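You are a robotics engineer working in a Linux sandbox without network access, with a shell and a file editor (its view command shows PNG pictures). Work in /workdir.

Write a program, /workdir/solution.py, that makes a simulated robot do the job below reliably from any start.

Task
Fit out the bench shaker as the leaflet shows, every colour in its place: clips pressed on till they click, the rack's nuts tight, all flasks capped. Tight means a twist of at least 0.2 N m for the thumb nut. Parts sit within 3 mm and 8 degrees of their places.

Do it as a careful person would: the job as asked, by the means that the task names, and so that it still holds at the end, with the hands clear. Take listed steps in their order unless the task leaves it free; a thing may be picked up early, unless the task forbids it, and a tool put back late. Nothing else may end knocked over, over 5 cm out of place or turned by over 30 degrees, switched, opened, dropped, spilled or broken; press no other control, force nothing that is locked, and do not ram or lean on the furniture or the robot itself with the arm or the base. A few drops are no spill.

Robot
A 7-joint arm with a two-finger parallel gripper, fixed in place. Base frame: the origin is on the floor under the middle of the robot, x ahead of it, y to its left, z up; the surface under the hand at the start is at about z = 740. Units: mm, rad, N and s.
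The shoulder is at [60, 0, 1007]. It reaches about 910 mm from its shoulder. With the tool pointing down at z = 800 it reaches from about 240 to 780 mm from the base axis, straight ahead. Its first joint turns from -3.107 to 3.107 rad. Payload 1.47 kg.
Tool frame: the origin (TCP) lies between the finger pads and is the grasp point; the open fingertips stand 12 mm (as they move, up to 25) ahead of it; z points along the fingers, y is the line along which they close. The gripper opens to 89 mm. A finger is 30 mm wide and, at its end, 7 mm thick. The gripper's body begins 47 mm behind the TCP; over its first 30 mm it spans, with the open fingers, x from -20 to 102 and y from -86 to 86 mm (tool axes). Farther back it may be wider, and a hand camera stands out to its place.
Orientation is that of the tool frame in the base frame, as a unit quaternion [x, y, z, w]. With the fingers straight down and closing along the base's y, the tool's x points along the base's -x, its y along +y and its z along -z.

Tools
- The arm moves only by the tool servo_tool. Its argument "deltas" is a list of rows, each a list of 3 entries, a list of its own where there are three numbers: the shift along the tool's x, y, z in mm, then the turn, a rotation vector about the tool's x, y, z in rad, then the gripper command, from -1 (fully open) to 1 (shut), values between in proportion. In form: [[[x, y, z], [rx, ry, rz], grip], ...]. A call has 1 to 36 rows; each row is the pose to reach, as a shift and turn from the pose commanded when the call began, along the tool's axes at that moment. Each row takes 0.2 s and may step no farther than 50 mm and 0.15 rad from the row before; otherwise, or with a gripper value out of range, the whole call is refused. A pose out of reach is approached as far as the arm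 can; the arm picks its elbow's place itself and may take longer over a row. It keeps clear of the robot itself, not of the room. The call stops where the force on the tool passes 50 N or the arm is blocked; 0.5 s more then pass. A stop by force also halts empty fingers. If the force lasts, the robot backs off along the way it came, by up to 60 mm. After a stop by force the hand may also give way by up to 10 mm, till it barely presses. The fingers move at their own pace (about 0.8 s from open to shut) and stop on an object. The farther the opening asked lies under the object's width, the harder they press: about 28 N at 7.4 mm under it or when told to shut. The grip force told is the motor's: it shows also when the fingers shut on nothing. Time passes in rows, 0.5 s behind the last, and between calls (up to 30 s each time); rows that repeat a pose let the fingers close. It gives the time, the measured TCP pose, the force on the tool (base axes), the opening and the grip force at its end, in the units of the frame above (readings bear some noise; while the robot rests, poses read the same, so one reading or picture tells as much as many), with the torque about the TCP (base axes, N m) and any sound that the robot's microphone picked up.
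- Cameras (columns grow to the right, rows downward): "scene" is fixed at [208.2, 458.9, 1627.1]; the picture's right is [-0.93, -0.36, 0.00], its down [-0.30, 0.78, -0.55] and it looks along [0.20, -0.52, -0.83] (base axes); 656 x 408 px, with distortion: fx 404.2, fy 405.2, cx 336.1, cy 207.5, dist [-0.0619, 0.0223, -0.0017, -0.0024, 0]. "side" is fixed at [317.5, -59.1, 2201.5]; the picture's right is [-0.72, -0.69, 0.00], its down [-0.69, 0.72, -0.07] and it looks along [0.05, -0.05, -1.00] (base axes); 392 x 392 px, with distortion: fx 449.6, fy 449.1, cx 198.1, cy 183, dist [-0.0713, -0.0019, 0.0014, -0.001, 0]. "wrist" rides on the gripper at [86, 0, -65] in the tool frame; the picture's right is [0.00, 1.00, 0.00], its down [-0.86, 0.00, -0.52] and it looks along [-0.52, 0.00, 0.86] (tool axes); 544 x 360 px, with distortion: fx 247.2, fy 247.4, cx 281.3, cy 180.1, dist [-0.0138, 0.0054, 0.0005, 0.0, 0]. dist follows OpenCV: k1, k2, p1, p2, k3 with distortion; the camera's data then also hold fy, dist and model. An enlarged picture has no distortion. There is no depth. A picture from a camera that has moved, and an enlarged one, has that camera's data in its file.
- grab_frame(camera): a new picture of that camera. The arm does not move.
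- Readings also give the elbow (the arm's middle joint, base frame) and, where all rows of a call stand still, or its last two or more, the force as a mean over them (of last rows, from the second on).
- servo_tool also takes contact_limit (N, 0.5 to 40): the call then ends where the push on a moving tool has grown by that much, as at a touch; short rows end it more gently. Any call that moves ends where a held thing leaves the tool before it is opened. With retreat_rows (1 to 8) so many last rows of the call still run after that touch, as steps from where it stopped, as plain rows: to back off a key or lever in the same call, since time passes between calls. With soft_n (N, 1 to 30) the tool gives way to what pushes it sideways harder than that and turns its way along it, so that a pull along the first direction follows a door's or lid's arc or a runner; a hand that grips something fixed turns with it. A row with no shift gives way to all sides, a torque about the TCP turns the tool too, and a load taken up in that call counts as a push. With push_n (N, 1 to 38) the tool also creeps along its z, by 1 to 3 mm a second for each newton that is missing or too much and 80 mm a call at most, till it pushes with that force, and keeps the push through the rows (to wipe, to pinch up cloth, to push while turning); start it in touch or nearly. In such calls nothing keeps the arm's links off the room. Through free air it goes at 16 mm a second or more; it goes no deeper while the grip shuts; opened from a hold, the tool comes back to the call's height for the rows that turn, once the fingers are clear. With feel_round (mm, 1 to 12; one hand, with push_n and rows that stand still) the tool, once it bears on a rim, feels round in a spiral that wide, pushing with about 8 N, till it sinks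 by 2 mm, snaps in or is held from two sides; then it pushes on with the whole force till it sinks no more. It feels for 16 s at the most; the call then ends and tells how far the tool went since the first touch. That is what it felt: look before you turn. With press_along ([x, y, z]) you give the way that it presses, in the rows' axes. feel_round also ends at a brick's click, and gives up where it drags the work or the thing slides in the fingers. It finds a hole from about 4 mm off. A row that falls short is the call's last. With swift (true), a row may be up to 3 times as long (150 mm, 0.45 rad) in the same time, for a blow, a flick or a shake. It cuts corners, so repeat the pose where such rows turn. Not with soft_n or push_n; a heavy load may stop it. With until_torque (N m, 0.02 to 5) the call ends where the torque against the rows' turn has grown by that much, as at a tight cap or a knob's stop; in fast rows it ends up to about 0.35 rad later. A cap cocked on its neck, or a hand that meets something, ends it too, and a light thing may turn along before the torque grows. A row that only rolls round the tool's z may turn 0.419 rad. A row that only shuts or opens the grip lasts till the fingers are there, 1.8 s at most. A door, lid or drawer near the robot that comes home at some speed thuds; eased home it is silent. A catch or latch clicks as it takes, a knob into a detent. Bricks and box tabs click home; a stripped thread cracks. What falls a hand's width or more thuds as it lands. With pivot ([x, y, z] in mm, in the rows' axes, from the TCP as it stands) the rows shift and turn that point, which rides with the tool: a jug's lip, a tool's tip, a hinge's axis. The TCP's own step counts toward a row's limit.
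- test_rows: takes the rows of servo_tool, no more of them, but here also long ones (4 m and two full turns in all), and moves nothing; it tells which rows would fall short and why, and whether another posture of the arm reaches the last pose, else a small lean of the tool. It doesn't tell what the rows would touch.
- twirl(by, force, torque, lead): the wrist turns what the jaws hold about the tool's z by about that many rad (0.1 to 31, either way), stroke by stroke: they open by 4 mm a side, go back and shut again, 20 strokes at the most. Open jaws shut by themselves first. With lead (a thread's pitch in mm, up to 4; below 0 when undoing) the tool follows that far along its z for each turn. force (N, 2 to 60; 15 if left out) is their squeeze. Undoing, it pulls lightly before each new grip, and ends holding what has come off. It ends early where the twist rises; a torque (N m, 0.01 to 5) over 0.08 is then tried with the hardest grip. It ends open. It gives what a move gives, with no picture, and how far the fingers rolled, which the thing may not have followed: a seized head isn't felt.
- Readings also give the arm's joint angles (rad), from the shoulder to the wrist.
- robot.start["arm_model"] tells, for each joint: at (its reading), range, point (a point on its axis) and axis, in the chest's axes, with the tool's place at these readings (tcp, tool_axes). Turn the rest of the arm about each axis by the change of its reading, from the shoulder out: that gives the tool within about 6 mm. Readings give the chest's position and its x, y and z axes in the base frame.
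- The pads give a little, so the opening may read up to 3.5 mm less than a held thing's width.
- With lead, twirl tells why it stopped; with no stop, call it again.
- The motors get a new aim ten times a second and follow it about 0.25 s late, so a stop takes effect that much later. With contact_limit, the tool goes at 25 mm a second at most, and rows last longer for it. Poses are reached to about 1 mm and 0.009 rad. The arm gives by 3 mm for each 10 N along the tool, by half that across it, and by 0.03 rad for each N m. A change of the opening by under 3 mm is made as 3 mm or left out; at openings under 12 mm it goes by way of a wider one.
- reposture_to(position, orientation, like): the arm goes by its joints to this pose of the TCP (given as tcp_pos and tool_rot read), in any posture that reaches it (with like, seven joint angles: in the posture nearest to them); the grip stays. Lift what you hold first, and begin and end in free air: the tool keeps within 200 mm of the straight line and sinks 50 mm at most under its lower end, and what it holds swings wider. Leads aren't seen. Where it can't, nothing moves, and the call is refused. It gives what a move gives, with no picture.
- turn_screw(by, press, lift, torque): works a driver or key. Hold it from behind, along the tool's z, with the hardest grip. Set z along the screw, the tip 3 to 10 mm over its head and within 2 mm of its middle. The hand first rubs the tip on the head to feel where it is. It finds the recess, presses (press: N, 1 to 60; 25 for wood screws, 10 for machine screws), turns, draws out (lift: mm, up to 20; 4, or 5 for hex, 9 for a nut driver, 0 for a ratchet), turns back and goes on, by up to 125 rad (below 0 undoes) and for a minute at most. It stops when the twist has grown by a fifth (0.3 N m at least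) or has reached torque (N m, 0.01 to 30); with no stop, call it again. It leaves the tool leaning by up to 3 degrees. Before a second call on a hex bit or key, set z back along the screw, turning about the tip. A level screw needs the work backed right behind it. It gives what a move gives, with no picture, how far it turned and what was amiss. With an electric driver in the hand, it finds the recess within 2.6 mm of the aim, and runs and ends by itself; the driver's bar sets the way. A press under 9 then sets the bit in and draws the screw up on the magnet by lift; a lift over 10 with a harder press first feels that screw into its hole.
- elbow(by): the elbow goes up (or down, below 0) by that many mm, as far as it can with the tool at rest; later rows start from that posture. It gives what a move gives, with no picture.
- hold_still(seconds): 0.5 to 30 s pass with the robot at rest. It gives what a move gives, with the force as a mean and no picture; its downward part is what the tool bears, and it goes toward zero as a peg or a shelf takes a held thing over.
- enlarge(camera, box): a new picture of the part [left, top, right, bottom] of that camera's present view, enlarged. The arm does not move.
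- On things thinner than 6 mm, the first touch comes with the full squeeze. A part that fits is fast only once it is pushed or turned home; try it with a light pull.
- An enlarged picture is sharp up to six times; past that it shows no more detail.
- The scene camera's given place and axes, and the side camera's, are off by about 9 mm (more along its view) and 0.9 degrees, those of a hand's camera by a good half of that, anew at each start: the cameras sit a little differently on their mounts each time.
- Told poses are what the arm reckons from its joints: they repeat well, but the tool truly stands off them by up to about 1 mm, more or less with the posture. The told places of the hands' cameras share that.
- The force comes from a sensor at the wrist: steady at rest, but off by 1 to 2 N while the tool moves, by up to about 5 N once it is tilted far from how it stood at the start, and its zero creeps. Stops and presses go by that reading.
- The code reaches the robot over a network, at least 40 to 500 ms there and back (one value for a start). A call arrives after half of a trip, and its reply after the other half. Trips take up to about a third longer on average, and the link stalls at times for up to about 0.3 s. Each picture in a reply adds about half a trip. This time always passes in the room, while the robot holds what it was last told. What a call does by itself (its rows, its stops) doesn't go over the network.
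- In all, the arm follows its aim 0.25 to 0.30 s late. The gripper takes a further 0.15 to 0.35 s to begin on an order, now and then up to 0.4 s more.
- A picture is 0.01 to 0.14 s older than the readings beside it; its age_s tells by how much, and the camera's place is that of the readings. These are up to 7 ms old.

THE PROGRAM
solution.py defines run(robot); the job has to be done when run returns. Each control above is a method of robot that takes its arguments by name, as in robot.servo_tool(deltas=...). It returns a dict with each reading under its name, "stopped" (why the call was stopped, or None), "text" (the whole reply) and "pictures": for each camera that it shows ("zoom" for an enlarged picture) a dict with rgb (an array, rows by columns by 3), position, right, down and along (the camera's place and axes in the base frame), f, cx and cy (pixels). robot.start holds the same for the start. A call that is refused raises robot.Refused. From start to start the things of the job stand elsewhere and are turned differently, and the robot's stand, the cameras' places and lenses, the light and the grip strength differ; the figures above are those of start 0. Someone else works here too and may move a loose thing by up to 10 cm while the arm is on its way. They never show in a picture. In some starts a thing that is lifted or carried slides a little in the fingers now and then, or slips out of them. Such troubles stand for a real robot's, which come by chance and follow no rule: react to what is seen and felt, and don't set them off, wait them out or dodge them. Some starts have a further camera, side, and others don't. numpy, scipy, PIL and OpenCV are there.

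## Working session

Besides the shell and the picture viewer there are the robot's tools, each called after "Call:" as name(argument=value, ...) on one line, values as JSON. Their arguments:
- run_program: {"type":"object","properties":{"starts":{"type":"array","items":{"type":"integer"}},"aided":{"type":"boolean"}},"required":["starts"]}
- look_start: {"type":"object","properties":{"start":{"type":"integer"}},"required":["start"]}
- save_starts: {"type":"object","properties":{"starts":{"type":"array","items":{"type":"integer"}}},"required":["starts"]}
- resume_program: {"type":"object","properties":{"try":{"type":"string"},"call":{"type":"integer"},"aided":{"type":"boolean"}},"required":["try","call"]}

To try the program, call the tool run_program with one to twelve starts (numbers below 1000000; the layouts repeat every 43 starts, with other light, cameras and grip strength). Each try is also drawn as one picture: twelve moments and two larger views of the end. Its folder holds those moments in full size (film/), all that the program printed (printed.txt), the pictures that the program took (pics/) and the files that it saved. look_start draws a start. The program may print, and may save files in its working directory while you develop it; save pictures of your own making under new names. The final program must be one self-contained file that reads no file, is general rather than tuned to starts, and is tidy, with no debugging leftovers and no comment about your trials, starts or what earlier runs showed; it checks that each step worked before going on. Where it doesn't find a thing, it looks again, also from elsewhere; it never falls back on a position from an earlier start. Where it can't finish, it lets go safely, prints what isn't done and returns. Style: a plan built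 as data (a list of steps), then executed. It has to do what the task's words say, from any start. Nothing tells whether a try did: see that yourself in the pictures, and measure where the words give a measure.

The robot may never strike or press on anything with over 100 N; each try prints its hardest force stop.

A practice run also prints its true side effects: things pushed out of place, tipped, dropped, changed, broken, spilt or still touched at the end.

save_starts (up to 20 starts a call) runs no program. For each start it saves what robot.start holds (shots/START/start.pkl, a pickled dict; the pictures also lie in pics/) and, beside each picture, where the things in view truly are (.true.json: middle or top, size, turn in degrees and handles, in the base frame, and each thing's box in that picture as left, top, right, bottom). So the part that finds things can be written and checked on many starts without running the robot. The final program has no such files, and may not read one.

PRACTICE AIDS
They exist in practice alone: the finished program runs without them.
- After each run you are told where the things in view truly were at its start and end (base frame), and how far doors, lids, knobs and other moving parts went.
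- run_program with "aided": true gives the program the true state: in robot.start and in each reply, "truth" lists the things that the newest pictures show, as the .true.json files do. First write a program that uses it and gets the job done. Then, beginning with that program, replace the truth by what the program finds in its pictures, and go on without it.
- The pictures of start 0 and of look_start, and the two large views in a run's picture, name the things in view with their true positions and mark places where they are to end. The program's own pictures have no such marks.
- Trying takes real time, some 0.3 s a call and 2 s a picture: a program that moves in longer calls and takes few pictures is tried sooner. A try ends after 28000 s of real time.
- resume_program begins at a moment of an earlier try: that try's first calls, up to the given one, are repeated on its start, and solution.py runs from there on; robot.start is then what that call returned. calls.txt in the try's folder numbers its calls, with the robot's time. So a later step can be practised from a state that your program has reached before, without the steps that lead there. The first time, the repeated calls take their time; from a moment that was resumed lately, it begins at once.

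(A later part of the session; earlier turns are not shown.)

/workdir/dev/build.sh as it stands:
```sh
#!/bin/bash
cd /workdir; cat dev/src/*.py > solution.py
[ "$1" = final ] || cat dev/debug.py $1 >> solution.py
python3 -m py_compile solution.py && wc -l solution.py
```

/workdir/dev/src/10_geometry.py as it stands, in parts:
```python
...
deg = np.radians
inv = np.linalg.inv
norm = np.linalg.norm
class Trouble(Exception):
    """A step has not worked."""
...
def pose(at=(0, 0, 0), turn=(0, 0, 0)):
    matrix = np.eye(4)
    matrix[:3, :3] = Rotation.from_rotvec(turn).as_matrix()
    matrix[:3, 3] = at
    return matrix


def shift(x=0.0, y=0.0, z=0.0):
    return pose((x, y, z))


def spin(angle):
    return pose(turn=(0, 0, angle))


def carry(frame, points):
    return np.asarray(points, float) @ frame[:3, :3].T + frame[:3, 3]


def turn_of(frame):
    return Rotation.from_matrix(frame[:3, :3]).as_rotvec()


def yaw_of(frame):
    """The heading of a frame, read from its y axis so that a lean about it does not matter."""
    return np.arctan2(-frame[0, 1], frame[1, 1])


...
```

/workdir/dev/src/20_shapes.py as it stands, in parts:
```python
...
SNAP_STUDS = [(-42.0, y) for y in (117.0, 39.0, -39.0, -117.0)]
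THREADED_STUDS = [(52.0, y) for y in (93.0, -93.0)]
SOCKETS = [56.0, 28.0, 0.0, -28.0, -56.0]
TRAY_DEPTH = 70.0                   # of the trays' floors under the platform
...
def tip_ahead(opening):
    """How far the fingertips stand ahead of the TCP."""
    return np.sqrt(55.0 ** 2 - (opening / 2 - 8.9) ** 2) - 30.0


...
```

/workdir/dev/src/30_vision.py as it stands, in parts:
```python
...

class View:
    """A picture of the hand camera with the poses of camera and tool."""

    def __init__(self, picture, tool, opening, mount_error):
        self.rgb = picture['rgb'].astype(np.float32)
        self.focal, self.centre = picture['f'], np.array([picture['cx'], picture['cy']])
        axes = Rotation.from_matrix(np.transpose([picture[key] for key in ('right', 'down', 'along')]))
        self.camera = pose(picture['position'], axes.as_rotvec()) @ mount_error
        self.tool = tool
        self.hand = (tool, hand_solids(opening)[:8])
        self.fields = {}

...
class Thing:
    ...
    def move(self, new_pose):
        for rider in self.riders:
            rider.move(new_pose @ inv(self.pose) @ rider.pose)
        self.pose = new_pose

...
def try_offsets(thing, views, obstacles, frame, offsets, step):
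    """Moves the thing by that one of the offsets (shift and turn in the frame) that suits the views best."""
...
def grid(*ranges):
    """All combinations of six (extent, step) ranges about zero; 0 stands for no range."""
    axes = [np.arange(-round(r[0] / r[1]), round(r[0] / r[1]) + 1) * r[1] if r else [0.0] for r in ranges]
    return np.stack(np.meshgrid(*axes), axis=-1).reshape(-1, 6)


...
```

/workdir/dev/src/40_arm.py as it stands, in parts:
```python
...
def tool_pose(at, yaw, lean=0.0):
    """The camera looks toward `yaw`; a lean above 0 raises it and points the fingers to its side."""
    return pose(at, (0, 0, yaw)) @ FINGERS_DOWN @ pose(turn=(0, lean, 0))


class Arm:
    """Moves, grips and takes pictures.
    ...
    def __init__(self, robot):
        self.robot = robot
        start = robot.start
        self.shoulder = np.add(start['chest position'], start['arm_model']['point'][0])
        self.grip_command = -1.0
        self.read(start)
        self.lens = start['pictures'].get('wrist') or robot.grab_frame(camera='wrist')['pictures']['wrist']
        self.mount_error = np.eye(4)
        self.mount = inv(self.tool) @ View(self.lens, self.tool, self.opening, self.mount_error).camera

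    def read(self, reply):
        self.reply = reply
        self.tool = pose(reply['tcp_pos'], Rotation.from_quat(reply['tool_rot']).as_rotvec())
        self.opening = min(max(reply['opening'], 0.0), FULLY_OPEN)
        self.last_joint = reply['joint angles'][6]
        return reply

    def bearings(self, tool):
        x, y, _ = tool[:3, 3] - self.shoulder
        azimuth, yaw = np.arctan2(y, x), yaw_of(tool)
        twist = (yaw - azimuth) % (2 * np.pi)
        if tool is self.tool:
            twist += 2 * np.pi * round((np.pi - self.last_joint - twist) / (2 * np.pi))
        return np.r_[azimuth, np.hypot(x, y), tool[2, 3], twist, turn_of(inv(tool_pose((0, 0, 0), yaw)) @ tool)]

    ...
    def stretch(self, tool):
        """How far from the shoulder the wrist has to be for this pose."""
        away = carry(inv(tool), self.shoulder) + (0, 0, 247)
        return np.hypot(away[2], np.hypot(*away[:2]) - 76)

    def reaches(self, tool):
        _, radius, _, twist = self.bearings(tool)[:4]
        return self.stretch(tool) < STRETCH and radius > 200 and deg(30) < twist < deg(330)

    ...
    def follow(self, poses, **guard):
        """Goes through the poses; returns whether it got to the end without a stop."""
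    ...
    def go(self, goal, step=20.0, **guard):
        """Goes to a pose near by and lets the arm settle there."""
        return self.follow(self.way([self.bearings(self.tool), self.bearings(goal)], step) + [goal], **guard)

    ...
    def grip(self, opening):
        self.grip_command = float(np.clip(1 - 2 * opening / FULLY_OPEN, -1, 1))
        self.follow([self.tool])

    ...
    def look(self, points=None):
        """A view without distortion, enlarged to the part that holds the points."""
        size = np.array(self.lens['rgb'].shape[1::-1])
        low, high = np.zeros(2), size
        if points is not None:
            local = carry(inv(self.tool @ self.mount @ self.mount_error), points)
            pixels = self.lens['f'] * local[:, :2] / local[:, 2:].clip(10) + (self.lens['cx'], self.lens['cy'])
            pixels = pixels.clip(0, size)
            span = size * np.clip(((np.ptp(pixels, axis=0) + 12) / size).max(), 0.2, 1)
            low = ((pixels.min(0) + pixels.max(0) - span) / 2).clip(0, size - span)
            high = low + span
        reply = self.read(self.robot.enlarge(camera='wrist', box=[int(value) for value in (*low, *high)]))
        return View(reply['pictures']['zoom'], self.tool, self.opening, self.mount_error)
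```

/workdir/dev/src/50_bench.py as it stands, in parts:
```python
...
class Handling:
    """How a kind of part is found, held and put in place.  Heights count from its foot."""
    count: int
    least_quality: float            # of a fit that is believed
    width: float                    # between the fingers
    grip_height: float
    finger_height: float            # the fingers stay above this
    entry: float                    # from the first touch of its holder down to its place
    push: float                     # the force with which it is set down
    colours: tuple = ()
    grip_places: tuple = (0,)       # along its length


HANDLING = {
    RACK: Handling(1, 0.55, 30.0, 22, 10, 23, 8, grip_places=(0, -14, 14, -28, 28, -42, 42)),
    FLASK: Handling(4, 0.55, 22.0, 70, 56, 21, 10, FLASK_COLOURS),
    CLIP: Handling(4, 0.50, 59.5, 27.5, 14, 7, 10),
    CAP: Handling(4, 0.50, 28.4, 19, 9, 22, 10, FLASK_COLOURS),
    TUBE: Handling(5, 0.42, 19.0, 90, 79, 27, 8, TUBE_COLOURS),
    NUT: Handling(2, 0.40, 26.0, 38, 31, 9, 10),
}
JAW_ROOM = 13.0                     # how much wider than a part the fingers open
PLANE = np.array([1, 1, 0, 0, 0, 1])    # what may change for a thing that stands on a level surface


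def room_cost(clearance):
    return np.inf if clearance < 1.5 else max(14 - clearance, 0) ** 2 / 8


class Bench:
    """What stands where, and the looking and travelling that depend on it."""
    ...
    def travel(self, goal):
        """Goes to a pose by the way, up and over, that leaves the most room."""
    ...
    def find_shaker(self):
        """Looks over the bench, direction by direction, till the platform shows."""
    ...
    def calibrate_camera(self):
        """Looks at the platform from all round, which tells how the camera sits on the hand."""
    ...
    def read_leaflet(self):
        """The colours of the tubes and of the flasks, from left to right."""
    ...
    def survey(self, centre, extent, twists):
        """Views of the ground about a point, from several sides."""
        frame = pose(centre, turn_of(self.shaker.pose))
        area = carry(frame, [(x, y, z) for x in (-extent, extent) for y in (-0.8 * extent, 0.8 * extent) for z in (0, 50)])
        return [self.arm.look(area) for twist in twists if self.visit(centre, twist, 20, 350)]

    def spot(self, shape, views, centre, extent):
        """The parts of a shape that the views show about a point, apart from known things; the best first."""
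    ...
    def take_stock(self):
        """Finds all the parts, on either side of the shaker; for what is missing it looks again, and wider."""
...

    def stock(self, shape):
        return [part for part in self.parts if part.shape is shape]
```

```bash
cd /workdir; python3 - <<'E'
import re
p='dev/src/40_arm.py'; s=open(p).read()
s=s.replace("""        reply = self.read(self.robot.enlarge(camera='wrist', box=[int(value) for value in (*low, *high)]))
        return View(reply['pictures']['zoom'], self.tool, self.opening, self.mount_error)
""","""        picture = self.robot.enlarge(camera='wrist', box=[int(value) for value in (*low, *high)])['pictures']['zoom']
        self.tool = camera_pose(picture) @ inv(self.mount)
        return View(picture, self.tool, self.opening, self.mount_error)
""")
s=s.replace("""inv(self.tool) @ View(self.lens, self.tool, self.opening, self.mount_error).camera""","inv(self.tool) @ camera_pose(self.lens)")
s=s.replace("""        self.grip_command = -1.0
""","""        self.grip_command = -1.0
        self.clicks = 0
""")
s=s.replace("""        self.last_joint = reply['joint angles'][6]
""","""        self.last_joint = reply['joint angles'][6]
        self.clicks += any(sound in str(reply.get('heard')) for sound in ('snap', 'click'))
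""")
open(p,'w').write(s)
p='dev/src/30_vision.py'; s=open(p).read()
s=s.replace("""class View:
""","""def camera_pose(picture):
    axes = Rotation.from_matrix(np.transpose([picture[key] for key in ('right', 'down', 'along')]))
    return pose(picture['position'], axes.as_rotvec())


class View:
""")
s=s.replace("""        axes = Rotation.from_matrix(np.transpose([picture[key] for key in ('right', 'down', 'along')]))
        self.camera = pose(picture['position'], axes.as_rotvec()) @ mount_error
""","""        self.camera = camera_pose(picture) @ mount_error
""")
open(p,'w').write(s)
E
python3 - <<'E'
import pickle,glob,json,numpy as np
d=pickle.load(open('/workdir/shots/0/start.pkl','rb'))
print(d.keys()); print(d['arm_model']['tool_axes'], d['arm_model']['tcp'])
import collections
R=collections.defaultdict(list)
for s in range(43):
    seen={}
    for f in glob.glob(f'/workdir/shots/{s}/**/*.true.json',recursive=True):
        j=json.load(open(f))
        for t in (j if isinstance(j,list) else j.get('things',[])):
            c=t.get('centre') or t.get('middle')
            if c: R[t['name']].append((round(np.hypot(c[0]-60,c[1])),s))
for k,v in R.items(): print(k,min(v),max(v))
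print(json.dumps(j)[:1500])
E
```

```text
dict_keys(['stopped', 'text', 'time_s', 'tcp_pos', 'tool_rot', 'contact_force', 'moment', 'opening', 'finger_force', 'joint angles', 'elbow', 'chest position', 'chest axes', 'pictures', 'arm_model'])
[[-1.0, -0.0013, 0.0006], [-0.0013, 1.0, -0.0009], [-0.0006, -0.0009, -1.0]] [420.3, -193.9, 17.0]
shaker tube rack (423, 10) (705, 18)
white culture tube (455, 10) (711, 18)
orange culture tube (292, 10) (573, 18)
purple culture tube (510, 10) (759, 18)
pink culture tube (400, 10) (664, 18)
black culture tube (346, 10) (618, 18)
red taped flask (623, 42) (862, 26)
red slip cap (273, 10) (527, 18)
yellow taped flask (362, 42) (600, 26)
yellow slip cap (386, 10) (625, 18)
green taped flask (536, 42) (772, 26)
green slip cap (493, 42) (730, 26)
blue taped flask (483, 42) (712, 26)
blue slip cap (329, 10) (575, 18)
thumb nut (450, 10) (733, 18)
{"time_s": 0.0, "things": [{"name": "shaker tube rack", "centre": [447.0, 382.0, 760.0], "size": [212.0, 34.0, 33.0], "yaw": 2.0, "tilt": 0, "foot_top_z": [744.0, 777.0], "box": [240, 112, 307, 143]}, {"name": "white culture tube", "centre": [506.0, 312.0, 794.0], "size": [19.0, 19.0, 100.0], "yaw": -88.0, "tilt": 0, "foot_top_z": [744.0, 844.0], "box": [297, 105, 304, 128]}, {"name": "orange culture tube", "centre": [338.0, 306.0, 794.0], "size": [19.0, 19.0, 100.0], "yaw": -88.0, "tilt": 0, "foot_top_z": [744.0, 844.0], "box": [242, 124, 252, 147]}, {"name": "purple culture tube", "centre": [561.0, 314.0, 794.0], "size": [19.0, 19.0, 100.0], "yaw": -88.0, "tilt": 0, "foot_top_z": [744.0, 844.0], "box": [314, 100, 321, 122]}, {"name": "pink culture tube", "centre": [450.0, 310.0, 794.0], "size": [19.0, 19.0, 100.0], "yaw": -88.0, "tilt": 0, "foot_top_z": [744.0, 844.0], "box": [279, 111, 287, 134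]}, {"name": "black culture tube", "centre": [394.0, 308.0, 794.0], "size": [19.0, 19.0, 100.0], "yaw": -88.0, "tilt": 0, "foot_top_z": [744.0, 844.0], "box": [261, 117, 270, 141]}, {"name": "red taped flask", "centre": [553.0, -381.0, 784.0], "size": [51.0, 51.0, 80.0], "yaw": -87.0, "tilt": 0, "foot_top_z": [744.0, 824.0], "box": [459, 279, 486, 313]}, {"name": "red slip cap", "centre": [336.0, 234.0, 756.0], "size": [29.0, 29.0, 25.0], "yaw": -88.0, "tilt": 0, "foot_top_z": [744.0, 769.0], "box": [254, 159, 265, 172]}, {"name": "yellow taped flask", "centre": [336.0, -235.0, 784.0
```

```bash
cd /workdir; python3 - <<'E'
p='dev/src/50_bench.py'; s=open(p).read()
s=s.replace("""    def stock(self, shape):
        return [part for part in self.parts if part.shape is shape]
""","""    def stock(self, shape):
        return [part for part in self.parts if part.shape is shape]

    def find_again(self, part):
        \"\"\"Looks round its last place for a part that is no longer there.\"\"\"
        self.parts.remove(part)
        last = part.at.copy()
        try:
            for twists, extent in (((290, 180, 70), 130), ((45, 130, 230, 315), 220)):
                floor = np.r_[last[:2], self.shaker.at[2] - TRAY_DEPTH]
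                views = self.survey(floor, extent, twists)
                found = [one for one in self.spot(part.shape, views, floor, extent + 20) if one.colour == part.colour]
                if found:
                    part.move(found[0].pose)
                    return
            raise Trouble(f'the {part} is not to be found')
        finally:
            self.parts.append(part)

    # -- close looks

    def sight(self, part, reach=8.0):
        \"\"\"Corrects the pose of a part under the hand; returns whether it is there.\"\"\"
        view = self.arm.look(carry(part.pose, part.shape.corners + reach * np.sign(part.shape.corners) * (1, 1, 0)))
        obstacles, before = self.obstacles(part), part.pose
        turns = (reach / 60, 0.02) if part.shape.period else 0
        try_offsets(part, [view], obstacles, part.pose, grid((reach, 1), (reach, 1), 0, 0, 0, turns), 1.0)
        refine(part, [view], obstacles, [2, 2, 0.3, 0, 0, 0.05 * bool(part.shape.period)])
        if part.quality < HANDLING[part.shape].least_sight:
            part.move(before)
        return part.pose is not before

    def sight_load(self):
        \"\"\"Corrects how the load sits in the fingers, in which it can slide and swing.\"\"\"
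        arm, part = self.arm, self.load
        view = arm.look(carry(arm.tool @ self.hold, part.shape.corners * 1.15))
        pinch = arm.tool @ shift(z=tip_ahead(arm.opening) - 6)
        steady, slid = (Thing(part.shape, arm.tool @ self.hold) for _ in range(2))
        obstacles = self.obstacles(part)
        refine(steady, [view], obstacles, [1, 0.5, 0.3, 0.003, 0.01, 0.01 * bool(part.shape.period)], pinch)
        try_offsets(slid, [view], obstacles, pinch, grid((6, 1), 0, (8, 1), 0, (0.24, 0.03), 0), 1.0)
        refine(slid, [view], obstacles, [2, 0.5, 2, 0.003, 0.05, 0.01 * bool(part.shape.period)], pinch)
        best = slid if slid.quality > steady.quality + 0.06 else steady
        note('load', part, 'q', round(steady.quality, 2), round(slid.quality, 2), *[(lambda m: (m[:3, 3].round(1), np.degrees(turn_of(m)).round(1)))(inv(pinch) @ one.pose @ inv(arm.tool @ self.hold) @ pinch) for one in (steady, slid)])
        part.move(best.pose)
        self.hold = inv(arm.tool) @ best.pose

    def sight_shaker(self, seat):
        \"\"\"Corrects the shaker's pose by what shows of it round a seat.\"\"\"
        arm, shaker = self.arm, self.shaker
        frame = shaker.pose @ seat
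        around = np.array([(x, y, z) for x in (-70, 70) for y in (-70, 70) for z in (0, 20)])
        view = arm.look(carry(shaker.pose, (seat[:3, 3] * (1, 1, 0) + around).clip((-90, -160, 0), (90, 160, 99))))
        if self.load:
            self.load.move(arm.tool @ self.hold)
        refine(shaker, [view], self.obstacles(shaker, *shaker.riders), [1.5, 1.5, 0.1, 0, 0, 0.003], frame)
        note('shaker q', round(shaker.quality, 2), 'moved', (inv(frame) @ shaker.pose @ seat)[:3, 3], np.degrees(yaw_of(inv(frame) @ shaker.pose @ seat)).round(2))
""")
s=s.replace("""    least_quality: float            # of a fit that is believed
""","""    least_quality: float            # of a fit that is believed, from afar
    least_sight: float              # and from near by
""")
s=s.replace("Handling(1, 0.55,","Handling(1, 0.55, 0.4,").replace("Handling(4, 0.55,","Handling(4, 0.55, 0.4,").replace("Handling(4, 0.50,","Handling(4, 0.50, 0.35,").replace("Handling(5, 0.42,","Handling(5, 0.42, 0.3,").replace("Handling(2, 0.40,","Handling(2, 0.40, 0.3,")
s=s.replace("""PLANE = np.array([1, 1, 0, 0, 0, 1])    # what may change for a thing that stands on a level surface
""","")
open(p,'w').write(s)
E
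cat > dev/src/60_job.py <<'E'

# ------------------------------------------------------------------ the job

HOVER = 55.0                        # how far over its goal the hand stops to look
NUT_TORQUE = 0.32
NUT_PITCH = 1.25


@dataclass(eq=False)
class Step:
    action: str                     # a method of Fitter
    shape: Shape
    seat: np.ndarray                # the part's place, in the shaker's frame
    colour: str = ''
    after: 'Step' = None            # the step that it builds on
    part: Thing = None
    done: bool = False

    def __str__(self):
        return ' '.join(filter(None, (self.action, 'the', self.colour, self.shape.name)))


def make_plan(tube_colours, flask_colours):
    """The leaflet's steps in their order."""
    rack_line = THREADED_STUDS[0][0]
    rack = Step('mount', RACK, shift(rack_line) @ spin(np.pi / 2))
    plan, clips, flasks = [rack], [], []
    for stud in THREADED_STUDS:
        nut = Step('mount', NUT, shift(*stud, 13.0), after=rack)
        plan += [nut, Step('tighten', NUT, shift(*stud, 6.2), after=nut)]
    for stud in SNAP_STUDS:
        clip = Step('mount', CLIP, shift(*stud, 1.0))
        clips.append(Step('press', CLIP, shift(*stud), after=clip))
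        plan += [clip, clips[-1]]
    plan += [Step('mount', TUBE, shift(rack_line, y, 6.2), colour, rack) for y, colour in zip(SOCKETS, tube_colours)]
    flasks = [Step('mount', FLASK, clip.seat @ shift(z=7.0), colour, clip) for clip, colour in zip(clips, flask_colours)]
    caps = [Step('mount', CAP, flask.seat @ shift(z=58.0), flask.colour, flask) for flask in flasks]
    return plan + flasks + caps


def grasp_of(shape, lean, along):
    """The tool's pose that holds a part, in the part's frame."""
    handling = HANDLING[shape]
    bite = (handling.grip_height - handling.finger_height - 15 * np.sin(lean)) / np.cos(lean)
    return tool_pose((along, 0, handling.grip_height), 0, lean) @ shift(z=bite - tip_ahead(handling.width))


def turns_of(shape):
    return [spin(angle) for angle in np.arange(0, 6.28, shape.period or deg(15))]


def above(tool, height=HOVER):
    return shift(z=height) @ tool


class Fitter:
    """Carries out the steps."""

    def __init__(self, robot):
        self.bench = Bench(robot)
        self.arm = self.bench.arm

    def prepare(self):
        """Finds the shaker and the parts; returns the colours that the leaflet asks for."""
        bench = self.bench
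        bench.shaker = bench.find_shaker()
        bench.calibrate_camera()
        colours = bench.read_leaflet()
        bench.take_stock()
        note('cal', bench.shaker.at, np.degrees(yaw_of(bench.shaker.pose)).round(2), self.arm.mount_error[:3, 3], turn_of(self.arm.mount_error) * 1000, colours)
        note([(str(p), round(p.quality, 2)) for p in bench.parts], len(bench.parts))
        return colours

    # -- choosing how to hold

    def best_tool(self, tools, opening, *without):
        """The cost and the pose of the handiest of the tool's poses, each approached from above."""
        arm, clearance = self.arm, self.bench.room(*without)

        def cost(tool):
            if not (arm.reaches(tool) and arm.reaches(above(tool))):
                return np.inf
            room = min(clearance(above(tool, height), opening) for height in (0, HOVER / 2))
            turn = abs(arm.bearings(tool)[3] - arm.bearings(arm.tool)[3])
            return room_cost(room) + max(arm.stretch(above(tool)) - 615, 0) / 10 + turn / 5
        return min(((cost(tool), tool) for tool in tools), key=lambda pair: pair[0])

    def choose_grasp(self, part, seat):
        """The tool's pose at the part that leaves the most room, both there and at its seat."""
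        handling, turns = HANDLING[part.shape], turns_of(part.shape)
        best_cost, best_tool = np.inf, None
        for lean, along in itertools.product(range(0, 56, 5), handling.grip_places):
            cost = lean / 4 + abs(along) / 20
            for place in (seat, part.pose):
                if cost < best_cost:
                    tools = [place @ turn @ grasp_of(part.shape, deg(lean), along) for turn in turns]
                    extra, tool = self.best_tool(tools, handling.width + JAW_ROOM, part)
                    cost += extra
            if cost < best_cost:
                best_cost, best_tool = cost, tool
                chosen = lean, along
        if best_tool is None:
            raise Trouble(f'the hand cannot get at the {part}')
        note('grasp', part, 'lean,along', chosen, 'cost', round(best_cost, 1), 'twist', np.degrees(self.arm.bearings(best_tool)[3]).round())
        return best_tool

    # -- picking and placing

    def pick(self, part, seat):
        bench, arm, handling = self.bench, self.arm, HANDLING[part.shape]
        arm.grip(handling.width + JAW_ROOM)
        for _ in range(5):
            grasp, expected = inv(part.pose) @ self.choose_grasp(part, seat), part.pose
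            bench.travel(above(part.pose @ grasp))
            seen = bench.sight(part)
            note('hover', part, 'q', round(part.quality, 2), 'off', (inv(expected) @ part.pose)[:3, 3])
            if not seen:
                bench.find_again(part)
            elif norm(part.at - expected[:3, 3]) < 4:
                arm.go(above(part.pose @ grasp))
                arrived, expected = arm.go(part.pose @ grasp, 4.5, contact_limit=5), part.pose
                seen = bench.sight(part, 4.0)
                note('low', part, 'q', round(part.quality, 2), 'off', (inv(expected) @ part.pose)[:3, 3], 'tool off', (inv(part.pose @ grasp) @ arm.tool)[:3, 3])
                if arrived and seen and norm(part.at - expected[:3, 3]) < 3:
                    break
                arm.go(above(expected @ grasp))
        else:
            raise Trouble(f'the fingers cannot be set round the {part}')
        arm.grip(0)
        note('grip', arm.opening, arm.reply['finger_force'], arm.reply['contact_force'])
        if abs(arm.opening - handling.width) > 4.5:
            self.let_go(handling.width + JAW_ROOM)
            raise Trouble(f'the fingers have not got the {part} as they should')
        hold = inv(arm.tool) @ part.pose
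        pinch = carry(hold, (0, 0, handling.grip_height))
        bench.load, bench.hold = part, shift(y=-pinch[1]) @ hold
        arm.go(above(arm.tool), 10.0)
        note('lifted', arm.opening, arm.reply['contact_force'])

    def let_go(self, opening):
        self.arm.grip(opening)
        self.bench.load = None
        self.arm.go(above(self.arm.tool), 10.0)

    def put(self, seat):
        """Brings the load to its seat, sets it down there and lets go."""
        bench, arm, part = self.bench, self.arm, self.bench.load
        handling = HANDLING[part.shape]
        turns = turns_of(part.shape)
        tools = [bench.shaker.pose @ seat @ turn @ inv(bench.hold) for turn in turns]
        cost, tool = self.best_tool(tools, handling.width + JAW_ROOM)
        if np.isinf(cost):
            raise Trouble(f'the hand cannot get at the place for the {part}')
        seat = inv(bench.shaker.pose) @ tool @ bench.hold
        note('put', part, 'cost', round(cost, 1), 'twist', np.degrees(arm.bearings(tool)[3]).round())

        def goal(height):
            return above(bench.shaker.pose @ seat @ inv(bench.hold), height)

        bench.travel(goal(HOVER))
        bench.sight_load()
        bench.sight_shaker(seat)
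        arm.go(goal(handling.entry + 7), 4.5, contact_limit=4)
        bench.sight_load()
        bench.sight_shaker(seat)
        note('off', (inv(bench.shaker.pose @ seat) @ arm.tool @ bench.hold)[:3, 3])
        arm.go(goal(handling.entry + 5))
        clicks = arm.clicks
        arm.go(goal(-6), 2.0, contact_limit=handling.push)
        error = inv(bench.shaker.pose @ seat) @ arm.tool @ bench.hold
        note('down', error[:3, 3], np.degrees(turn_of(error)), arm.reply['contact_force'], arm.reply['moment'])
        if error[2, 3] > 4:
            arm.go(goal(HOVER), 10.0)
            raise Trouble(f'the {part} does not go down into its place')
        part.move(bench.shaker.pose @ seat)
        bench.shaker.riders.append(part)
        self.let_go(handling.width + JAW_ROOM)
        seen = bench.sight(part, 3.0)
        note('placed', part, 'q', round(part.quality, 2), 'off', (inv(bench.shaker.pose @ seat) @ part.pose)[:3, 3])
        return arm.clicks > clicks

    # -- the steps

    def mount(self, step):
        bench = self.bench
        seat = bench.shaker.pose @ step.seat
        if step.part is None:
            loose = [part for part in bench.stock(step.shape) if part.colour == step.colour and part not in bench.shaker.riders]
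            if not loose:
                raise Trouble('the part has not been found')
            step.part = min(loose, key=lambda part: norm(part.at - seat[:3, 3]))
        if bench.load is not step.part:
            self.pick(step.part, seat)
        step.clicked = self.put(step.seat)

    def reach_over(self, part, height, opening):
        """Brings the upright hand over a mounted part and looks; returns the tool's pose for the fingertips at that height."""
        bench, arm = self.bench, self.arm
        arm.grip(opening)
        at = part.at + (0, 0, height + tip_ahead(opening))
        for lean in range(0, 7):
            tools = [tool_pose(at, yaw_of(part.pose @ turn), deg(lean)) for turn in turns_of(part.shape)]
            cost, tool = self.best_tool(tools, opening, part)
            if cost < np.inf:
                break
        else:
            raise Trouble(f'the hand cannot get at the {part}')
        grasp = inv(part.pose) @ tool
        bench.travel(above(tool, 35))
        expected = part.pose
        seen = bench.sight(part, 3.0)
        note('over', part, 'lean', lean, 'q', round(part.quality, 2), 'off', (inv(expected) @ part.pose)[:3, 3])
        if not seen:
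            raise Trouble(f'the {part} is not in its place')
        return part.pose @ grasp

    def tighten(self, step):
        arm, nut, handling = self.arm, step.after.part, HANDLING[NUT]
        tool = self.reach_over(nut, 30, handling.width + JAW_ROOM)
        arm.go(tool, 4.0, contact_limit=5)
        for _ in range(5):
            reply = arm.read(arm.robot.twirl(by=25, force=15, torque=NUT_TORQUE, lead=NUT_PITCH))
            if 'torque asked for' in reply['text']:
                break
        note('tight', arm.tool[:3, 3] - tool[:3, 3])
        nut.move(self.bench.shaker.pose @ step.seat)
        self.let_go(handling.width + JAW_ROOM)

    def press(self, step):
        arm, clip = self.arm, step.after.part
        if not step.after.clicked:
            tool = self.reach_over(clip, 7, 13)
            clicks = arm.clicks
            arm.go(above(tool, 5), 8.0)
            arm.go(above(tool, -4), 1.5, contact_limit=4)
            note('touch', arm.tool[:3, 3] - tool[:3, 3])
            arm.follow([arm.tool] * 12, push_n=38, soft_n=4)
            note('pressed', arm.tool[:3, 3] - tool[:3, 3], arm.reply['contact_force'])
            arm.go(above(tool), 10.0)
            if arm.clicks == clicks:
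                raise Trouble('the clip has not clicked')
        clip.move(self.bench.shaker.pose @ step.seat)

E
cat > dev/src/90_run.py <<'E'

def run(robot):
    fitter = Fitter(robot)
    plan = make_plan(*fitter.prepare())
    for step in plan:
        for _ in range(2):
            note('=====', step)
            try:
                if step.after is None or step.after.done:
                    getattr(fitter, step.action)(step)
                    step.done = True
                break
            except Trouble as trouble:
                note('TROUBLE', trouble)
                print(f'{step}: {trouble}')
        if fitter.bench.load:
            break
    print('not done:', [str(step) for step in plan if not step.done])
E
cat > dev/debug.py <<'E'

# ---- development only
import pickle, time, traceback, os, sys
np.set_printoptions(suppress=True, linewidth=200, precision=2)
LOG=open('log.txt','w'); VIEWS=[]; STATE={}
def note(*a):
    print(f"[{STATE.get('t',0):.0f} #{STATE.get('calls',0)} v{len(VIEWS)-1}]",*a,file=LOG); LOG.flush()
_bi=Bench.__init__
def _init(self,robot): _bi(self,robot); STATE['bench']=self
Bench.__init__=_init
_look=Arm.look
def _l(self,points=None):
    v=_look(self,points); b=STATE['bench']; v.index=len(VIEWS); r=STATE['last']
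    VIEWS.append(dict(pic=r['pictures']['zoom'],tool=self.tool,opening=self.opening,err=self.mount_error,by=sys._getframe(1).f_code.co_name+'/'+sys._getframe(2).f_code.co_name,truth=r.get('truth'),call=STATE.get('calls'),fits=[],
        things=[(t.shape.name,t.colour,t.pose.copy(),t is b.load,b.shaker is not None and t in b.shaker.riders) for t in [b.shaker,b.drawing,*b.parts] if t is not None],hold=b.hold))
    return v
Arm.look=_l
_refine=refine
def refine(thing,views,*a,**k):
    r=_refine(thing,views,*a,**k)
    if len(views)==1: VIEWS[views[0].index]['fits'].append((thing.shape.name,thing.colour,thing.pose.copy(),thing.quality,[(o.shape.name,o.pose.copy()) for o in thing.riders]))
    return r
class Counter:
    def __init__(s,r): s.r=r; s.start=r.start; s.Refused=r.Refused
    def __getattr__(s,n):
        f=getattr(s.r,n)
        def g(**k):
            STATE['calls']=STATE.get('calls',0)+1; r=f(**k); STATE['last']=r; STATE['t']=r.get('time_s',STATE.get('t',0))
            if r.get('stopped') or r.get('heard') or n not in('servo_tool','enlarge') or any('reach' in x for x in r) or 'push_n' in k:
                note('   ',n,{a:b for a,b in k.items() if a!='deltas'},(r.get('stopped') or '')[:60],r.get('heard',''),r.get('tcp_pos'),'F',r.get('contact_force'),'op',r.get('opening'),[l for l in r['text'].split('\n') if l.startswith(('stopped:','fingers','out of','felt','the ')) and 'changed by as much' not in l])
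            return r
        return g
_run=run
def run(robot):
    t=time.process_time()
    try: _run(Counter(robot))
    except Exception: traceback.print_exc(file=LOG); print('CRASH',traceback.format_exc()[-300:])
    note('end; cpu',round(time.process_time()-t),'views',len(VIEWS)); LOG.close()
    for v in VIEWS: v['pic']=dict(v['pic'],rgb=cv2.imencode('.png',v['pic']['rgb'])[1])
    pickle.dump(VIEWS,open('views.pkl','wb'))
E
dev/build.sh
```

```text
1265 solution.py
```

Call:
run_program(starts=[0,26], aided=true)

```text
start 0: the program ran to its end; ended at 1271 s after 476 calls; force stops 0; side effects: none; picture: runs/012_start0/film.png
truly, at the start (base frame, mm): shaker tube rack middle [500.0, 287.0, 760.0], turned 0.0 degrees; white culture tube middle [556.0, 215.0, 794.0], turned -90.0 degrees; orange culture tube middle [388.0, 215.0, 794.0], turned -90.0 degrees; purple culture tube middle [612.0, 215.0, 794.0], turned -90.0 degrees; pink culture tube middle [500.0, 215.0, 794.0], turned -90.0 degrees; black culture tube middle [444.0, 215.0, 794.0], turned -90.0 degrees; red taped flask middle [592.0, -499.0, 784.0], turned -90.0 degrees; red slip cap middle [384.0, 143.0, 756.0], turned -90.0 degrees; yellow taped flask middle [383.0, -342.0, 784.0], turned -90.0 degrees; yellow slip cap middle [498.0, 143.0, 756.0], turned -90.0 degrees; green taped flask middle [593.0, -343.0, 784.0], turned -90.0 degrees; green slip cap middle [488.0, -421.0, 756.0], turned -90.0 degrees; blue taped flask middle [382.0, -498.0, 784.0], turned -90.0 degrees; blue slip cap middle [441.0, 143.0, 756.0], turned -90.0 degrees; thumb nut middle [562.0, 143.0, 765.0], turned -90.0 degrees; thumb nut middle [618.0, 143.0, 765.0], turned -90.0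 degrees
truly, at the end (base frame, mm): shaker tube rack middle [613.0, -101.0, 830.0], turned -90.0 degrees; white culture tube middle [612.0, -46.0, 869.0], turned -121.0 degrees; orange culture tube middle [612.0, -73.0, 869.0], turned -136.0 degrees; purple culture tube middle [613.0, -101.0, 869.0], turned -121.0 degrees; pink culture tube middle [613.0, -129.0, 869.0], turned -135.0 degrees; black culture tube middle [613.0, -157.0, 869.0], turned -135.0 degrees; red taped flask middle [519.0, 16.0, 862.0], turned -46.0 degrees; red slip cap middle [519.0, 16.0, 893.0], turned -136.0 degrees; yellow taped flask middle [519.0, -62.0, 862.0], turned -45.0 degrees; yellow slip cap middle [520.0, -62.0, 893.0], turned -121.0 degrees; green taped flask middle [518.0, -139.0, 862.0], turned -75.0 degrees; green slip cap middle [519.0, -139.0, 893.0], turned -16.0 degrees; blue taped flask middle [519.0, -218.0, 862.0], turned -62.0 degrees; blue slip cap middle [519.0, -218.0, 893.0], turned -135.0 degrees; thumb nut middle [612.0, -193.0, 840.0], turned -133.0 degrees; thumb nut middle [612.0, -7.0, 840.0], turned -139.0 degrees
not done: []

start 26: the program ran to its end; ended at 1083 s after 451 calls; force stops 0; side effects: none; picture: runs/012_start26/film.png
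truly, at the start (base frame, mm): shaker tube rack middle [292.0, 556.0, 760.0], turned 45.0 degrees; white culture tube middle [383.0, 545.0, 794.0], turned -45.0 degrees; orange culture tube middle [264.0, 426.0, 794.0], turned -45.0 degrees; purple culture tube middle [422.0, 585.0, 794.0], turned -45.0 degrees; pink culture tube middle [343.0, 506.0, 794.0], turned -45.0 degrees; black culture tube middle [303.0, 466.0, 794.0], turned -45.0 degrees; red taped flask middle [918.0, 79.0, 784.0], turned -45.0 degrees; red slip cap middle [312.0, 373.0, 756.0], turned -45.0 degrees; yellow taped flask middle [659.0, 41.0, 784.0], turned -45.0 degrees; yellow slip cap middle [393.0, 453.0, 756.0], turned -45.0 degrees; green taped flask middle [808.0, 189.0, 784.0], turned -45.0 degrees; green slip cap middle [788.0, 60.0, 756.0], turned -45.0 degrees; blue taped flask middle [769.0, -69.0, 784.0], turned -45.0 degrees; blue slip cap middle [352.0, 413.0, 756.0], turned -45.0 degrees; thumb nut middle [438.0, 498.0, 765.0], turned -45.0 degrees; thumb nut middle [477.0, 538.0, 765.0], turned -45.0 degrees
truly, at the end (base frame, mm): shaker tube rack middle [645.0, 362.0, 830.0], turned 135.0 degrees; white culture tube middle [605.0, 402.0, 869.0], turned -15.0 degrees; orange culture tube middle [626.0, 382.0, 869.0], turned -135.0 degrees; purple culture tube middle [645.0, 362.0, 869.0], turned -90.0 degrees; pink culture tube middle [665.0, 342.0, 869.0], turned -60.0 degrees; black culture tube middle [685.0, 323.0, 869.0], turned -75.0 degrees; red taped flask middle [496.0, 379.0, 862.0], turned -15.0 degrees; red slip cap middle [496.0, 379.0, 893.0], turned -61.0 degrees; yellow taped flask middle [551.0, 324.0, 862.0], turned -15.0 degrees; yellow slip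 cap middle [552.0, 324.0, 893.0], turned -30.0 degrees; green taped flask middle [606.0, 268.0, 862.0], turned -30.0 degrees; green slip cap middle [606.0, 268.0, 893.0], turned -15.0 degrees; blue taped flask middle [661.0, 213.0, 862.0], turned -15.0 degrees; blue slip cap middle [661.0, 213.0, 893.0], turned -45.0 degrees; thumb nut middle [438.0, 498.0, 765.0], turned -45.0 degrees; thumb nut middle [579.0, 428.0, 840.0], turned -100.0 degrees
mount the nut: the hand cannot get at the nut
mount the nut: the hand cannot get at the nut
not done: ['mount the nut', 'tighten the nut']
```

```bash
cd /workdir; cut -c1-260 runs/012_start0/log.txt | head -150
```

```text
[112 #40 v17] cal [560.15 -99.65 812.91] -0.24 [  2.89  -3.63 -10.98] [ 1.84 -4.81 -1.  ] (['white', 'orange', 'purple', 'pink', 'black'], ['red', 'yellow', 'green', 'blue'])
[112 #40 v17] [('rack', 0.76), ('yellow flask', 0.8), ('red flask', 0.79), ('green flask', 0.78), ('blue flask', 0.78), ('clip', 0.66), ('clip', 0.63), ('clip', 0.62), ('clip', 0.62), ('yellow cap', 0.81), ('red cap', 0.8), ('blue cap', 0.79), ('green cap', 0.
[112 #40 v17] ===== mount the rack
[123 #41 v17] grasp rack lean,along (0, -28) cost 9.6 twist 325.0
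[128 #43 v18] hover rack q 0.72 off [-0.67  0.07  0.88]
[133 #46 v19] low rack q 0.66 off [0.05 0.26 0.38] tool off [-0.72  0.07 -0.57]
[136 #47 v19] grip 30.0 28.0 [0.0, -0.1, 0.2]
[138 #48 v19] lifted 30.0 [0.0, -0.2, -1.1]
[138 #48 v19] put rack cost 0.7 twist 277.0
[145 #51 v20] load rack q 0.81 0.81 (array([-0.3,  0. , -0. ]), array([0.1, 0.1, 0.2])) (array([-0.3,  0. , -0. ]), array([0.1, 0.1, 0.2]))
[145 #52 v21] shaker q 0.83 moved [ 0.28 -0.64  0.15] -0.13
[148 #54 v22] load rack q 0.82 0.82 (array([ 0.,  0., -0.]), array([-0.,  0., -0.])) (array([ 0.,  0., -0.]), array([-0.,  0., -0.]))
[148 #55 v23] shaker q 0.82 moved [-0.34 -0.02  0.13] -0.01
[148 #55 v23] off [-0.12  0.01 30.16]
[155 #57 v23]     servo_tool {'contact_limit': 8} stopped in row 18: the force on the tool changed by as much   [612.9, -72.5, 849.6] F [-0.2, -0.1, 0.2] op 30.0 []
[155 #57 v23] down [0.19 1.29 0.97] [-0.34  0.07  0.21] [-0.2, -0.1, 0.2] [0.1, -0.02, -0.01]
[159 #60 v24] placed rack q 0.82 off [1.11 1.03 0.65]
[159 #60 v24] ===== mount the nut
[160 #61 v24] grasp nut lean,along (0, 0) cost 0.5 twist 136.0
[168 #64 v25] hover nut q 0.57 off [-0.01  1.06  0.12]
[173 #67 v26] low nut q 0.63 off [0.08 0.03 0.39] tool off [ 0.49 -0.58  0.72]
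[175 #68 v26] grip 25.5 28.0 [-0.1, 0.0, 0.4]
[178 #69 v26] lifted 25.5 [0.1, 0.0, -0.3]
[178 #69 v26] put nut cost 0.1 twist 106.0
[182 #71 v27] load nut q 0.56 0.56 (array([ 0.1,  0.2, -0.1]), array([-0.2,  0. , -0. ])) (array([ 0.1,  0.2, -0.2]), array([-0.2,  0. , -0. ]))
[182 #72 v28] shaker q 0.8 moved [ 0.01 -0.24 -0.16] 0.1
[185 #74 v29] load nut q 0.57 0.57 (array([ 0., -0., -0.]), array([-0.1, -0. , -0. ])) (array([ 0. , -0. , -0.1]), array([-0.1, -0. , -0. ]))
[185 #75 v30] shaker q 0.79 moved [-0.07 -0.07 -0.11] 0.0
[185 #75 v30] off [-0.61  0.07 16.2 ]
[190 #77 v30]     servo_tool {'contact_limit': 10} stopped in row 12: the force on the tool changed by as much   [611.9, -7.1, 881.6] F [-0.1, 0.3, 0.3] op 25.5 []
[190 #77 v30] down [-0.27  0.15  0.6 ] [ 0.    0.02 -0.13] [-0.1, 0.3, 0.3] [-0.05, 0.01, -0.02]
[194 #80 v31] placed nut q 0.63 off [-0.15  0.14  0.08]
[194 #80 v31] ===== tighten the nut
[198 #83 v32] over nut lean 0 q 0.61 off [-0.   -0.02  0.08]
[266 #85 v32]     twirl {'by': 25, 'force': 15, 'torque': 0.32, 'lead': 1.25}   [611.8, -6.4, 876.9] F [0.1, -0.2, 0.2] op 38.5 ['fingers rolled: 17.628']
[328 #86 v32]     twirl {'by': 25, 'force': 15, 'torque': 0.32, 'lead': 1.25}   [611.6, -6.3, 873.7] F [-0.3, 0.0, 0.4] op 38.5 ['fingers rolled: 15.708']
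[363 #87 v32]     twirl {'by': 25, 'force': 15, 'torque': 0.32, 'lead': 1.25} the twist at the wrist rose to the torque asked for  [612.0, -6.3, 872.6] F [-0.1, 0.2, 0.3] op 38.5 ['fingers rolled: 4.695', 'stopped: the twist at the wrist rose to the torque ask
[363 #87 v32] tight [ 0.17  0.48 -7.45]
[366 #89 v32] ===== mount the nut
[367 #90 v32] grasp nut lean,along (0, 0) cost 0.2 twist 104.0
[371 #92 v33] hover nut q 0.57 off [-0.25  1.    0.16]
[376 #95 v34] low nut q 0.56 off [ 0.22 -0.12  0.5 ] tool off [-0.18 -0.07  0.26]
[378 #96 v34] grip 25.5 28.0 [-0.3, -0.2, 0.5]
[380 #97 v34] lifted 25.5 [-0.3, -0.1, -0.2]
[380 #97 v34] put nut cost 0.0 twist 109.0
[385 #99 v35] load nut q 0.66 0.66 (array([ 0.2,  0.2, -0.2]), array([ 0.1, -0. , -0. ])) (array([ 0.3,  0.2, -0.4]), array([ 0.2, -0.1, -0. ]))
[385 #100 v36] shaker q 0.79 moved [ 1.    0.6  -0.07] 0.04
[389 #102 v37] load nut q 0.65 0.65 (array([ 0.1,  0. , -0.1]), array([ 0. , -0.1, -0. ])) (array([ 0.1,  0. , -0.1]), array([ 0. , -0.1, -0. ]))
[389 #103 v38] shaker q 0.81 moved [-0.44  0.03 -0.1 ] 0.0
[389 #103 v38] off [ 0.12 -0.83 16.82]
[394 #105 v38]     servo_tool {'contact_limit': 10} stopped in row 12: the force on the tool changed by as much   [612.1, -192.4, 882.0] F [-0.2, -0.1, 0.4] op 25.5 []
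[394 #105 v38] down [ 0.29 -0.11  1.  ] [-0.02 -0.05  0.08] [-0.2, -0.1, 0.4] [0.0, 0.01, -0.01]
[398 #108 v39] placed nut q 0.7 off [0.25 0.14 0.43]
[398 #108 v39] ===== tighten the nut
[402 #111 v40] over nut lean 0 q 0.68 off [-0.31 -0.    0.11]
[470 #113 v40]     twirl {'by': 25, 'force': 15, 'torque': 0.32, 'lead': 1.25}   [611.8, -192.6, 876.6] F [-0.2, 0.2, 0.2] op 38.5 ['fingers rolled: 17.628']
[533 #114 v40]     twirl {'by': 25, 'force': 15, 'torque': 0.32, 'lead': 1.25}   [612.3, -192.6, 872.8] F [-0.2, 0.0, 0.0] op 38.5 ['fingers rolled: 15.708']
[592 #115 v40]     twirl {'by': 25, 'force': 15, 'torque': 0.32, 'lead': 1.25} the twist at the wrist rose to the torque asked for  [612.0, -192.3, 872.3] F [0.0, 0.0, 0.2] op 38.5 ['fingers rolled: 7.365', 'stopped: the twist at the wrist rose to the torque a
[592 #115 v40] tight [ 0.25  0.25 -7.95]
[595 #117 v40] ===== mount the clip
[596 #118 v40] grasp clip lean,along (0, 0) cost 0.7 twist 308.0
[601 #120 v41] hover clip q 0.83 off [-0.23 -0.82  1.54]
[607 #123 v42] low clip q 0.72 off [0.16 0.8  0.85] tool off [-0.52 -0.13  1.19]
[609 #124 v42] grip 59.5 27.8 [-0.4, 0.1, 0.1]
[612 #125 v42] lifted 59.5 [0.1, -0.2, -0.4]
[612 #125 v42] put clip cost 0.1 twist 267.0
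[617 #127 v43] load clip q 0.65 0.65 (array([ 0.4,  0.1, -0.3]), array([-0.1,  0. ,  0. ])) (array([ 0.5,  0.1, -0.3]), array([-0.1,  0.1,  0. ]))
[617 #128 v44] shaker q 0.7 moved [-0.48 -0.88  0.27] 0.08
[621 #130 v45] load clip q 0.66 0.67 (array([ 0., -0., -0.]), array([-0. ,  0.1, -0.1])) (array([ 0.2,  0.1, -0.2]), array([ 0. ,  0.2, -0.2]))
[621 #131 v46] shaker q 0.6 moved [0.02 0.22 0.19] -0.01
[621 #131 v46] off [ 0.55  0.68 14.3 ]
[626 #133 v46]     servo_tool {'contact_limit': 10} stopped in row 9: the force on the tool changed by as much a  [518.3, 16.7, 850.4] F [-0.9, 0.9, 1.3] op 59.5 []
[626 #133 v46] down [0.34 0.53 2.65] [-0.11 -0.03  0.16] [-0.9, 0.9, 1.3] [-0.02, -0.01, -0.02]
[630 #136 v47] placed clip q 0.64 off [-0.36 -1.16  0.99]
[630 #136 v47] ===== press the clip
[634 #139 v48] over clip lean 0 q 0.6 off [0.38 0.69 0.82]
[639 #141 v48]     servo_tool {'contact_limit': 4} stopped in row 7: the force on the tool changed by as much a  [518.7, 16.8, 848.4] F [-0.3, 0.1, 0.8] op 13.2 []
[639 #141 v48] touch [0.56 0.26 0.44]
[643 #142 v48]     servo_tool {'push_n': 38, 'soft_n': 4}  snap [520.6, 17.0, 847.1] F [-3.2, 1.0, 38.4] op 8.5 []
[643 #142 v48] pressed [ 2.46  0.46 -0.86] [-3.2, 1.0, 38.4]
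[645 #143 v48] ===== mount the clip
[647 #144 v48] grasp clip lean,along (10, 0) cost 3.0 twist 128.0
[657 #147 v49] hover clip q 0.78 off [-0.6   1.46  1.04]
[662 #150 v50] low clip q 0.71 off [-0.03 -0.04  0.53] tool off [-0.27 -0.02  0.92]
[665 #151 v50] grip 60.0 27.8 [-0.5, 0.0, 0.1]
[667 #152 v50] lifted 60.0 [-0.1, -0.3, -0.4]
[667 #152 v50] put clip cost 0.1 twist 97.0
[673 #154 v51] load clip q 0.63 0.64 (array([-0.1,  0.2, -0.5]), array([-0. ,  0.4,  0.1])) (array([ 0.3,  0.2, -1.2]), array([-0.1,  0.3, -0.2]))
[673 #155 v52] shaker q 0.76 moved [ 0.3   0.19 -0.11] -0.15
[677 #157 v53] load clip q 0.7 0.68 (array([ 0. ,  0. , -0.1]), array([0. , 0. , 0.1])) (array([ 0.4, -0.1, -0.6]), array([-0.2, -0.2, -0.2]))
[677 #158 v54] shaker q 0.71 moved [-0.23  0.36 -0.11] -0.07
[677 #158 v54] off [ 0.77 -0.12 13.92]
[682 #160 v54]     servo_tool {'contact_limit': 10} stopped in row 9: the force on the tool changed by as much a  [518.6, -58.7, 852.7] F [-0.9, 0.2, 0.8] op 60.0 []
[682 #160 v54] down [ 0.36 -0.2   2.29] [-0.29  0.   -0.02] [-0.9, 0.2, 0.8] [-0.02, 0.01, -0.01]
[685 #163 v55] placed clip q 0.66 off [ 0.31 -0.07  1.  ]
[685 #163 v55] ===== press the clip
[690 #166 v56] over clip lean 0 q 0.67 off [ 0.08 -0.11  0.7 ]
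[694 #168 v56]     servo_tool {'contact_limit': 4} stopped in row 5: the force on the tool changed by as much a  [519.0, -60.5, 848.3] F [0.0, -0.1, 0.1] op 12.8 []
[694 #168 v56] touch [0.64 0.13 0.66]
[698 #169 v56]     servo_tool {'push_n': 38, 'soft_n': 4}  snap [518.7, -60.4, 846.8] F [-1.6, 0.1, 36.9] op 14.5 []
[698 #169 v56] pressed [ 0.34  0.23 -0.84] [-1.6, 0.1, 36.9]
[700 #170 v56] ===== mount the clip
[702 #171 v56] grasp clip lean,along (10, 0) cost 2.7 twist 142.0
[707 #173 v57] hover clip q 0.77 off [ 0.69 -0.09  0.06]
[713 #176 v58] low clip q 0.69 off [0.17 0.05 0.21] tool off [ 0.07 -0.63  0.72]
[715 #177 v58] grip 59.5 27.5 [0.1, -0.2, 0.1]
[718 #178 v58] lifted 59.5 [-0.1, -0.2, -0.6]
[718 #178 v58] put clip cost 0.1 twist 106.0
[722 #180 v59] load clip q 0.68 0.67 (array([ 0.2,  0.2, -0.2]), array([0. , 0.5, 0.2])) (array([ 0.3,  0.1, -0.4]), array([-0. ,  0.6, -0. ]))
[722 #181 v60] shaker q 0.77 moved [-0.16 -0.71  0.02] 0.12
[726 #183 v61] load clip q 0.75 0.72 (array([ 0.,  0., -0.]), array([0. , 0.1, 0.1])) (array([ 0.3, -0.1, -0.5]), array([-0.2, -0.1, -0.2]))
[726 #184 v62] shaker q 0.71 moved [0.11 0.11 0.08] -0.09
[726 #184 v62] off [-0.39 -0.62 14.36]
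[731 #186 v62]     servo_tool {'contact_limit': 10} stopped in row 10: the force on the tool changed by as much   [518.6, -136.9, 852.8] F [-0.4, -0.1, 1.0] op 59.5 []
[731 #186 v62] down [-0.2  -0.37  2.24] [0.01 0.19 0.1 ] [-0.4, -0.1, 1.0] [0.01, 0.04, 0.0]
[735 #189 v63] placed clip q 0.66 off [ 0.28 -0.19  0.98]
[735 #189 v63] ===== press the clip
[740 #192 v64] over clip lean 0 q 0.64 off [-0.3  -0.25  0.62]
[744 #194 v64]     servo_tool {'contact_limit': 4} stopped in row 6: the force on the tool changed by as much a  [518.2, -138.0, 848.5] F [-0.3, -0.1, 0.5] op 12.8 []
[744 #194 v64] touch [-0.29  0.51  0.87]
[748 #195 v64]     servo_tool {'push_n': 38, 'soft_n': 4}  snap [518.3, -138.4, 846.6] F [-3.3, 0.9, 38.4] op 14.8 []
[748 #195 v64] pressed [-0.19  0.11 -1.03] [-3.3, 0.9, 38.4]
[749 #196 v64]     servo_tool {} stopped in row 4: the held thing left the tool; the commande  [510.8, -135.6, 849.8] F [2.3, -0.5, -1.0] op 12.8 []
[749 #196 v64] ===== mount the clip
[752 #197 v64] grasp clip lean,along (0, 0) cost 0.6 twist 139.0
[757 #199 v65] hover clip q 0.79 off [0.37 0.71 0.44]
[763 #202 v66] low clip q 0.68 off [-0.13 -0.11  0.52] tool off [-0.16  0.31 -0.28]
[765 #203 v66] grip 59.5 28.4 [-0.4, 0.0, 2.5]
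[768 #204 v66] lifted 59.5 [-0.2, -0.1, -0.3]
[768 #204 v66] put clip cost 0.1 twist 115.0
[772 #206 v67] load clip q 0.65 0.66 (array([ 0.4,  0.2, -0.6]), array([0. , 0.5, 0.3])) (array([ 0.6,  0.1, -0.8]), array([-0. ,  0.7,  0.1]))
[772 #207 v68] shaker q 0.74 moved [ 0.44 -0.14 -0.2 ] 0.07
[776 #209 v69] load clip q 0.69 0.7 (array([ 0., -0., -0.]), array([0. , 0.1, 0.2])) (array([ 0.5,  0. , -0.8]), array([-0. , -0.2,  0.1]))
[776 #210 v70] shaker q 0.53 moved [-0.17  0.26  0.07] 0.02
[776 #210 v70] off [-0.41 -0.25 14.  ]
[781 #212 v70]     servo_tool {'contact_limit': 10} stopped in row 9: the force on the tool changed by as much a  [518.4, -216.9, 851.3] F [-0.8, 0.4, 1.6] op 59.5 []
[781 #212 v70] down [ 0.39 -0.78  2.46] [-0.19  0.01 -0.07] [-0.8, 0.4, 1.6] [-0.03, 0.01, 0.01]
[785 #215 v71] placed clip q 0.64 off [0.35 0.48 1.13]
[785 #215 v71] ===== press the clip
[790 #218 v72] over clip lean 0 q 0.65 off [-0.31 -0.27  0.5 ]
[794 #220 v72]     servo_tool {'contact_limit': 4} stopped in row 5: the force on the tool changed by as much a  [518.6, -216.2, 848.4] F [-0.1, -0.1, 0.8] op 13.2 []
[794 #220 v72] touch [ 0.74 -0.05  0.88]
[797 #221 v72]     servo_tool {'push_n': 38, 'soft_n': 4}  snap [520.6, -216.4, 846.7] F [-2.5, 1.5, 37.0] op 13.2 []
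[797 #221 v72] pressed [ 2.74 -0.25 -0.82] [-2.5, 1.5, 37.0]
[799 #222 v72] ===== mount the white tube
[801 #223 v72] grasp white tube lean,along (0, 0) cost 0.0 twist 112.0
[806 #225 v73] hover white tube q 0.61 off [-0.47  0.72 -0.02]
[812 #228 v74] low white tube q 0.57 off [0.13 0.02 0.06] tool off [-0.11  0.37  0.4 ]
[814 #229 v74] grip 18.5 27.7 [-0.2, 0.0, 0.8]
[816 #230 v74] lifted 18.5 [-0.1, 0.3, 0.1]
```

View /workdir/runs/012_start0/film.png

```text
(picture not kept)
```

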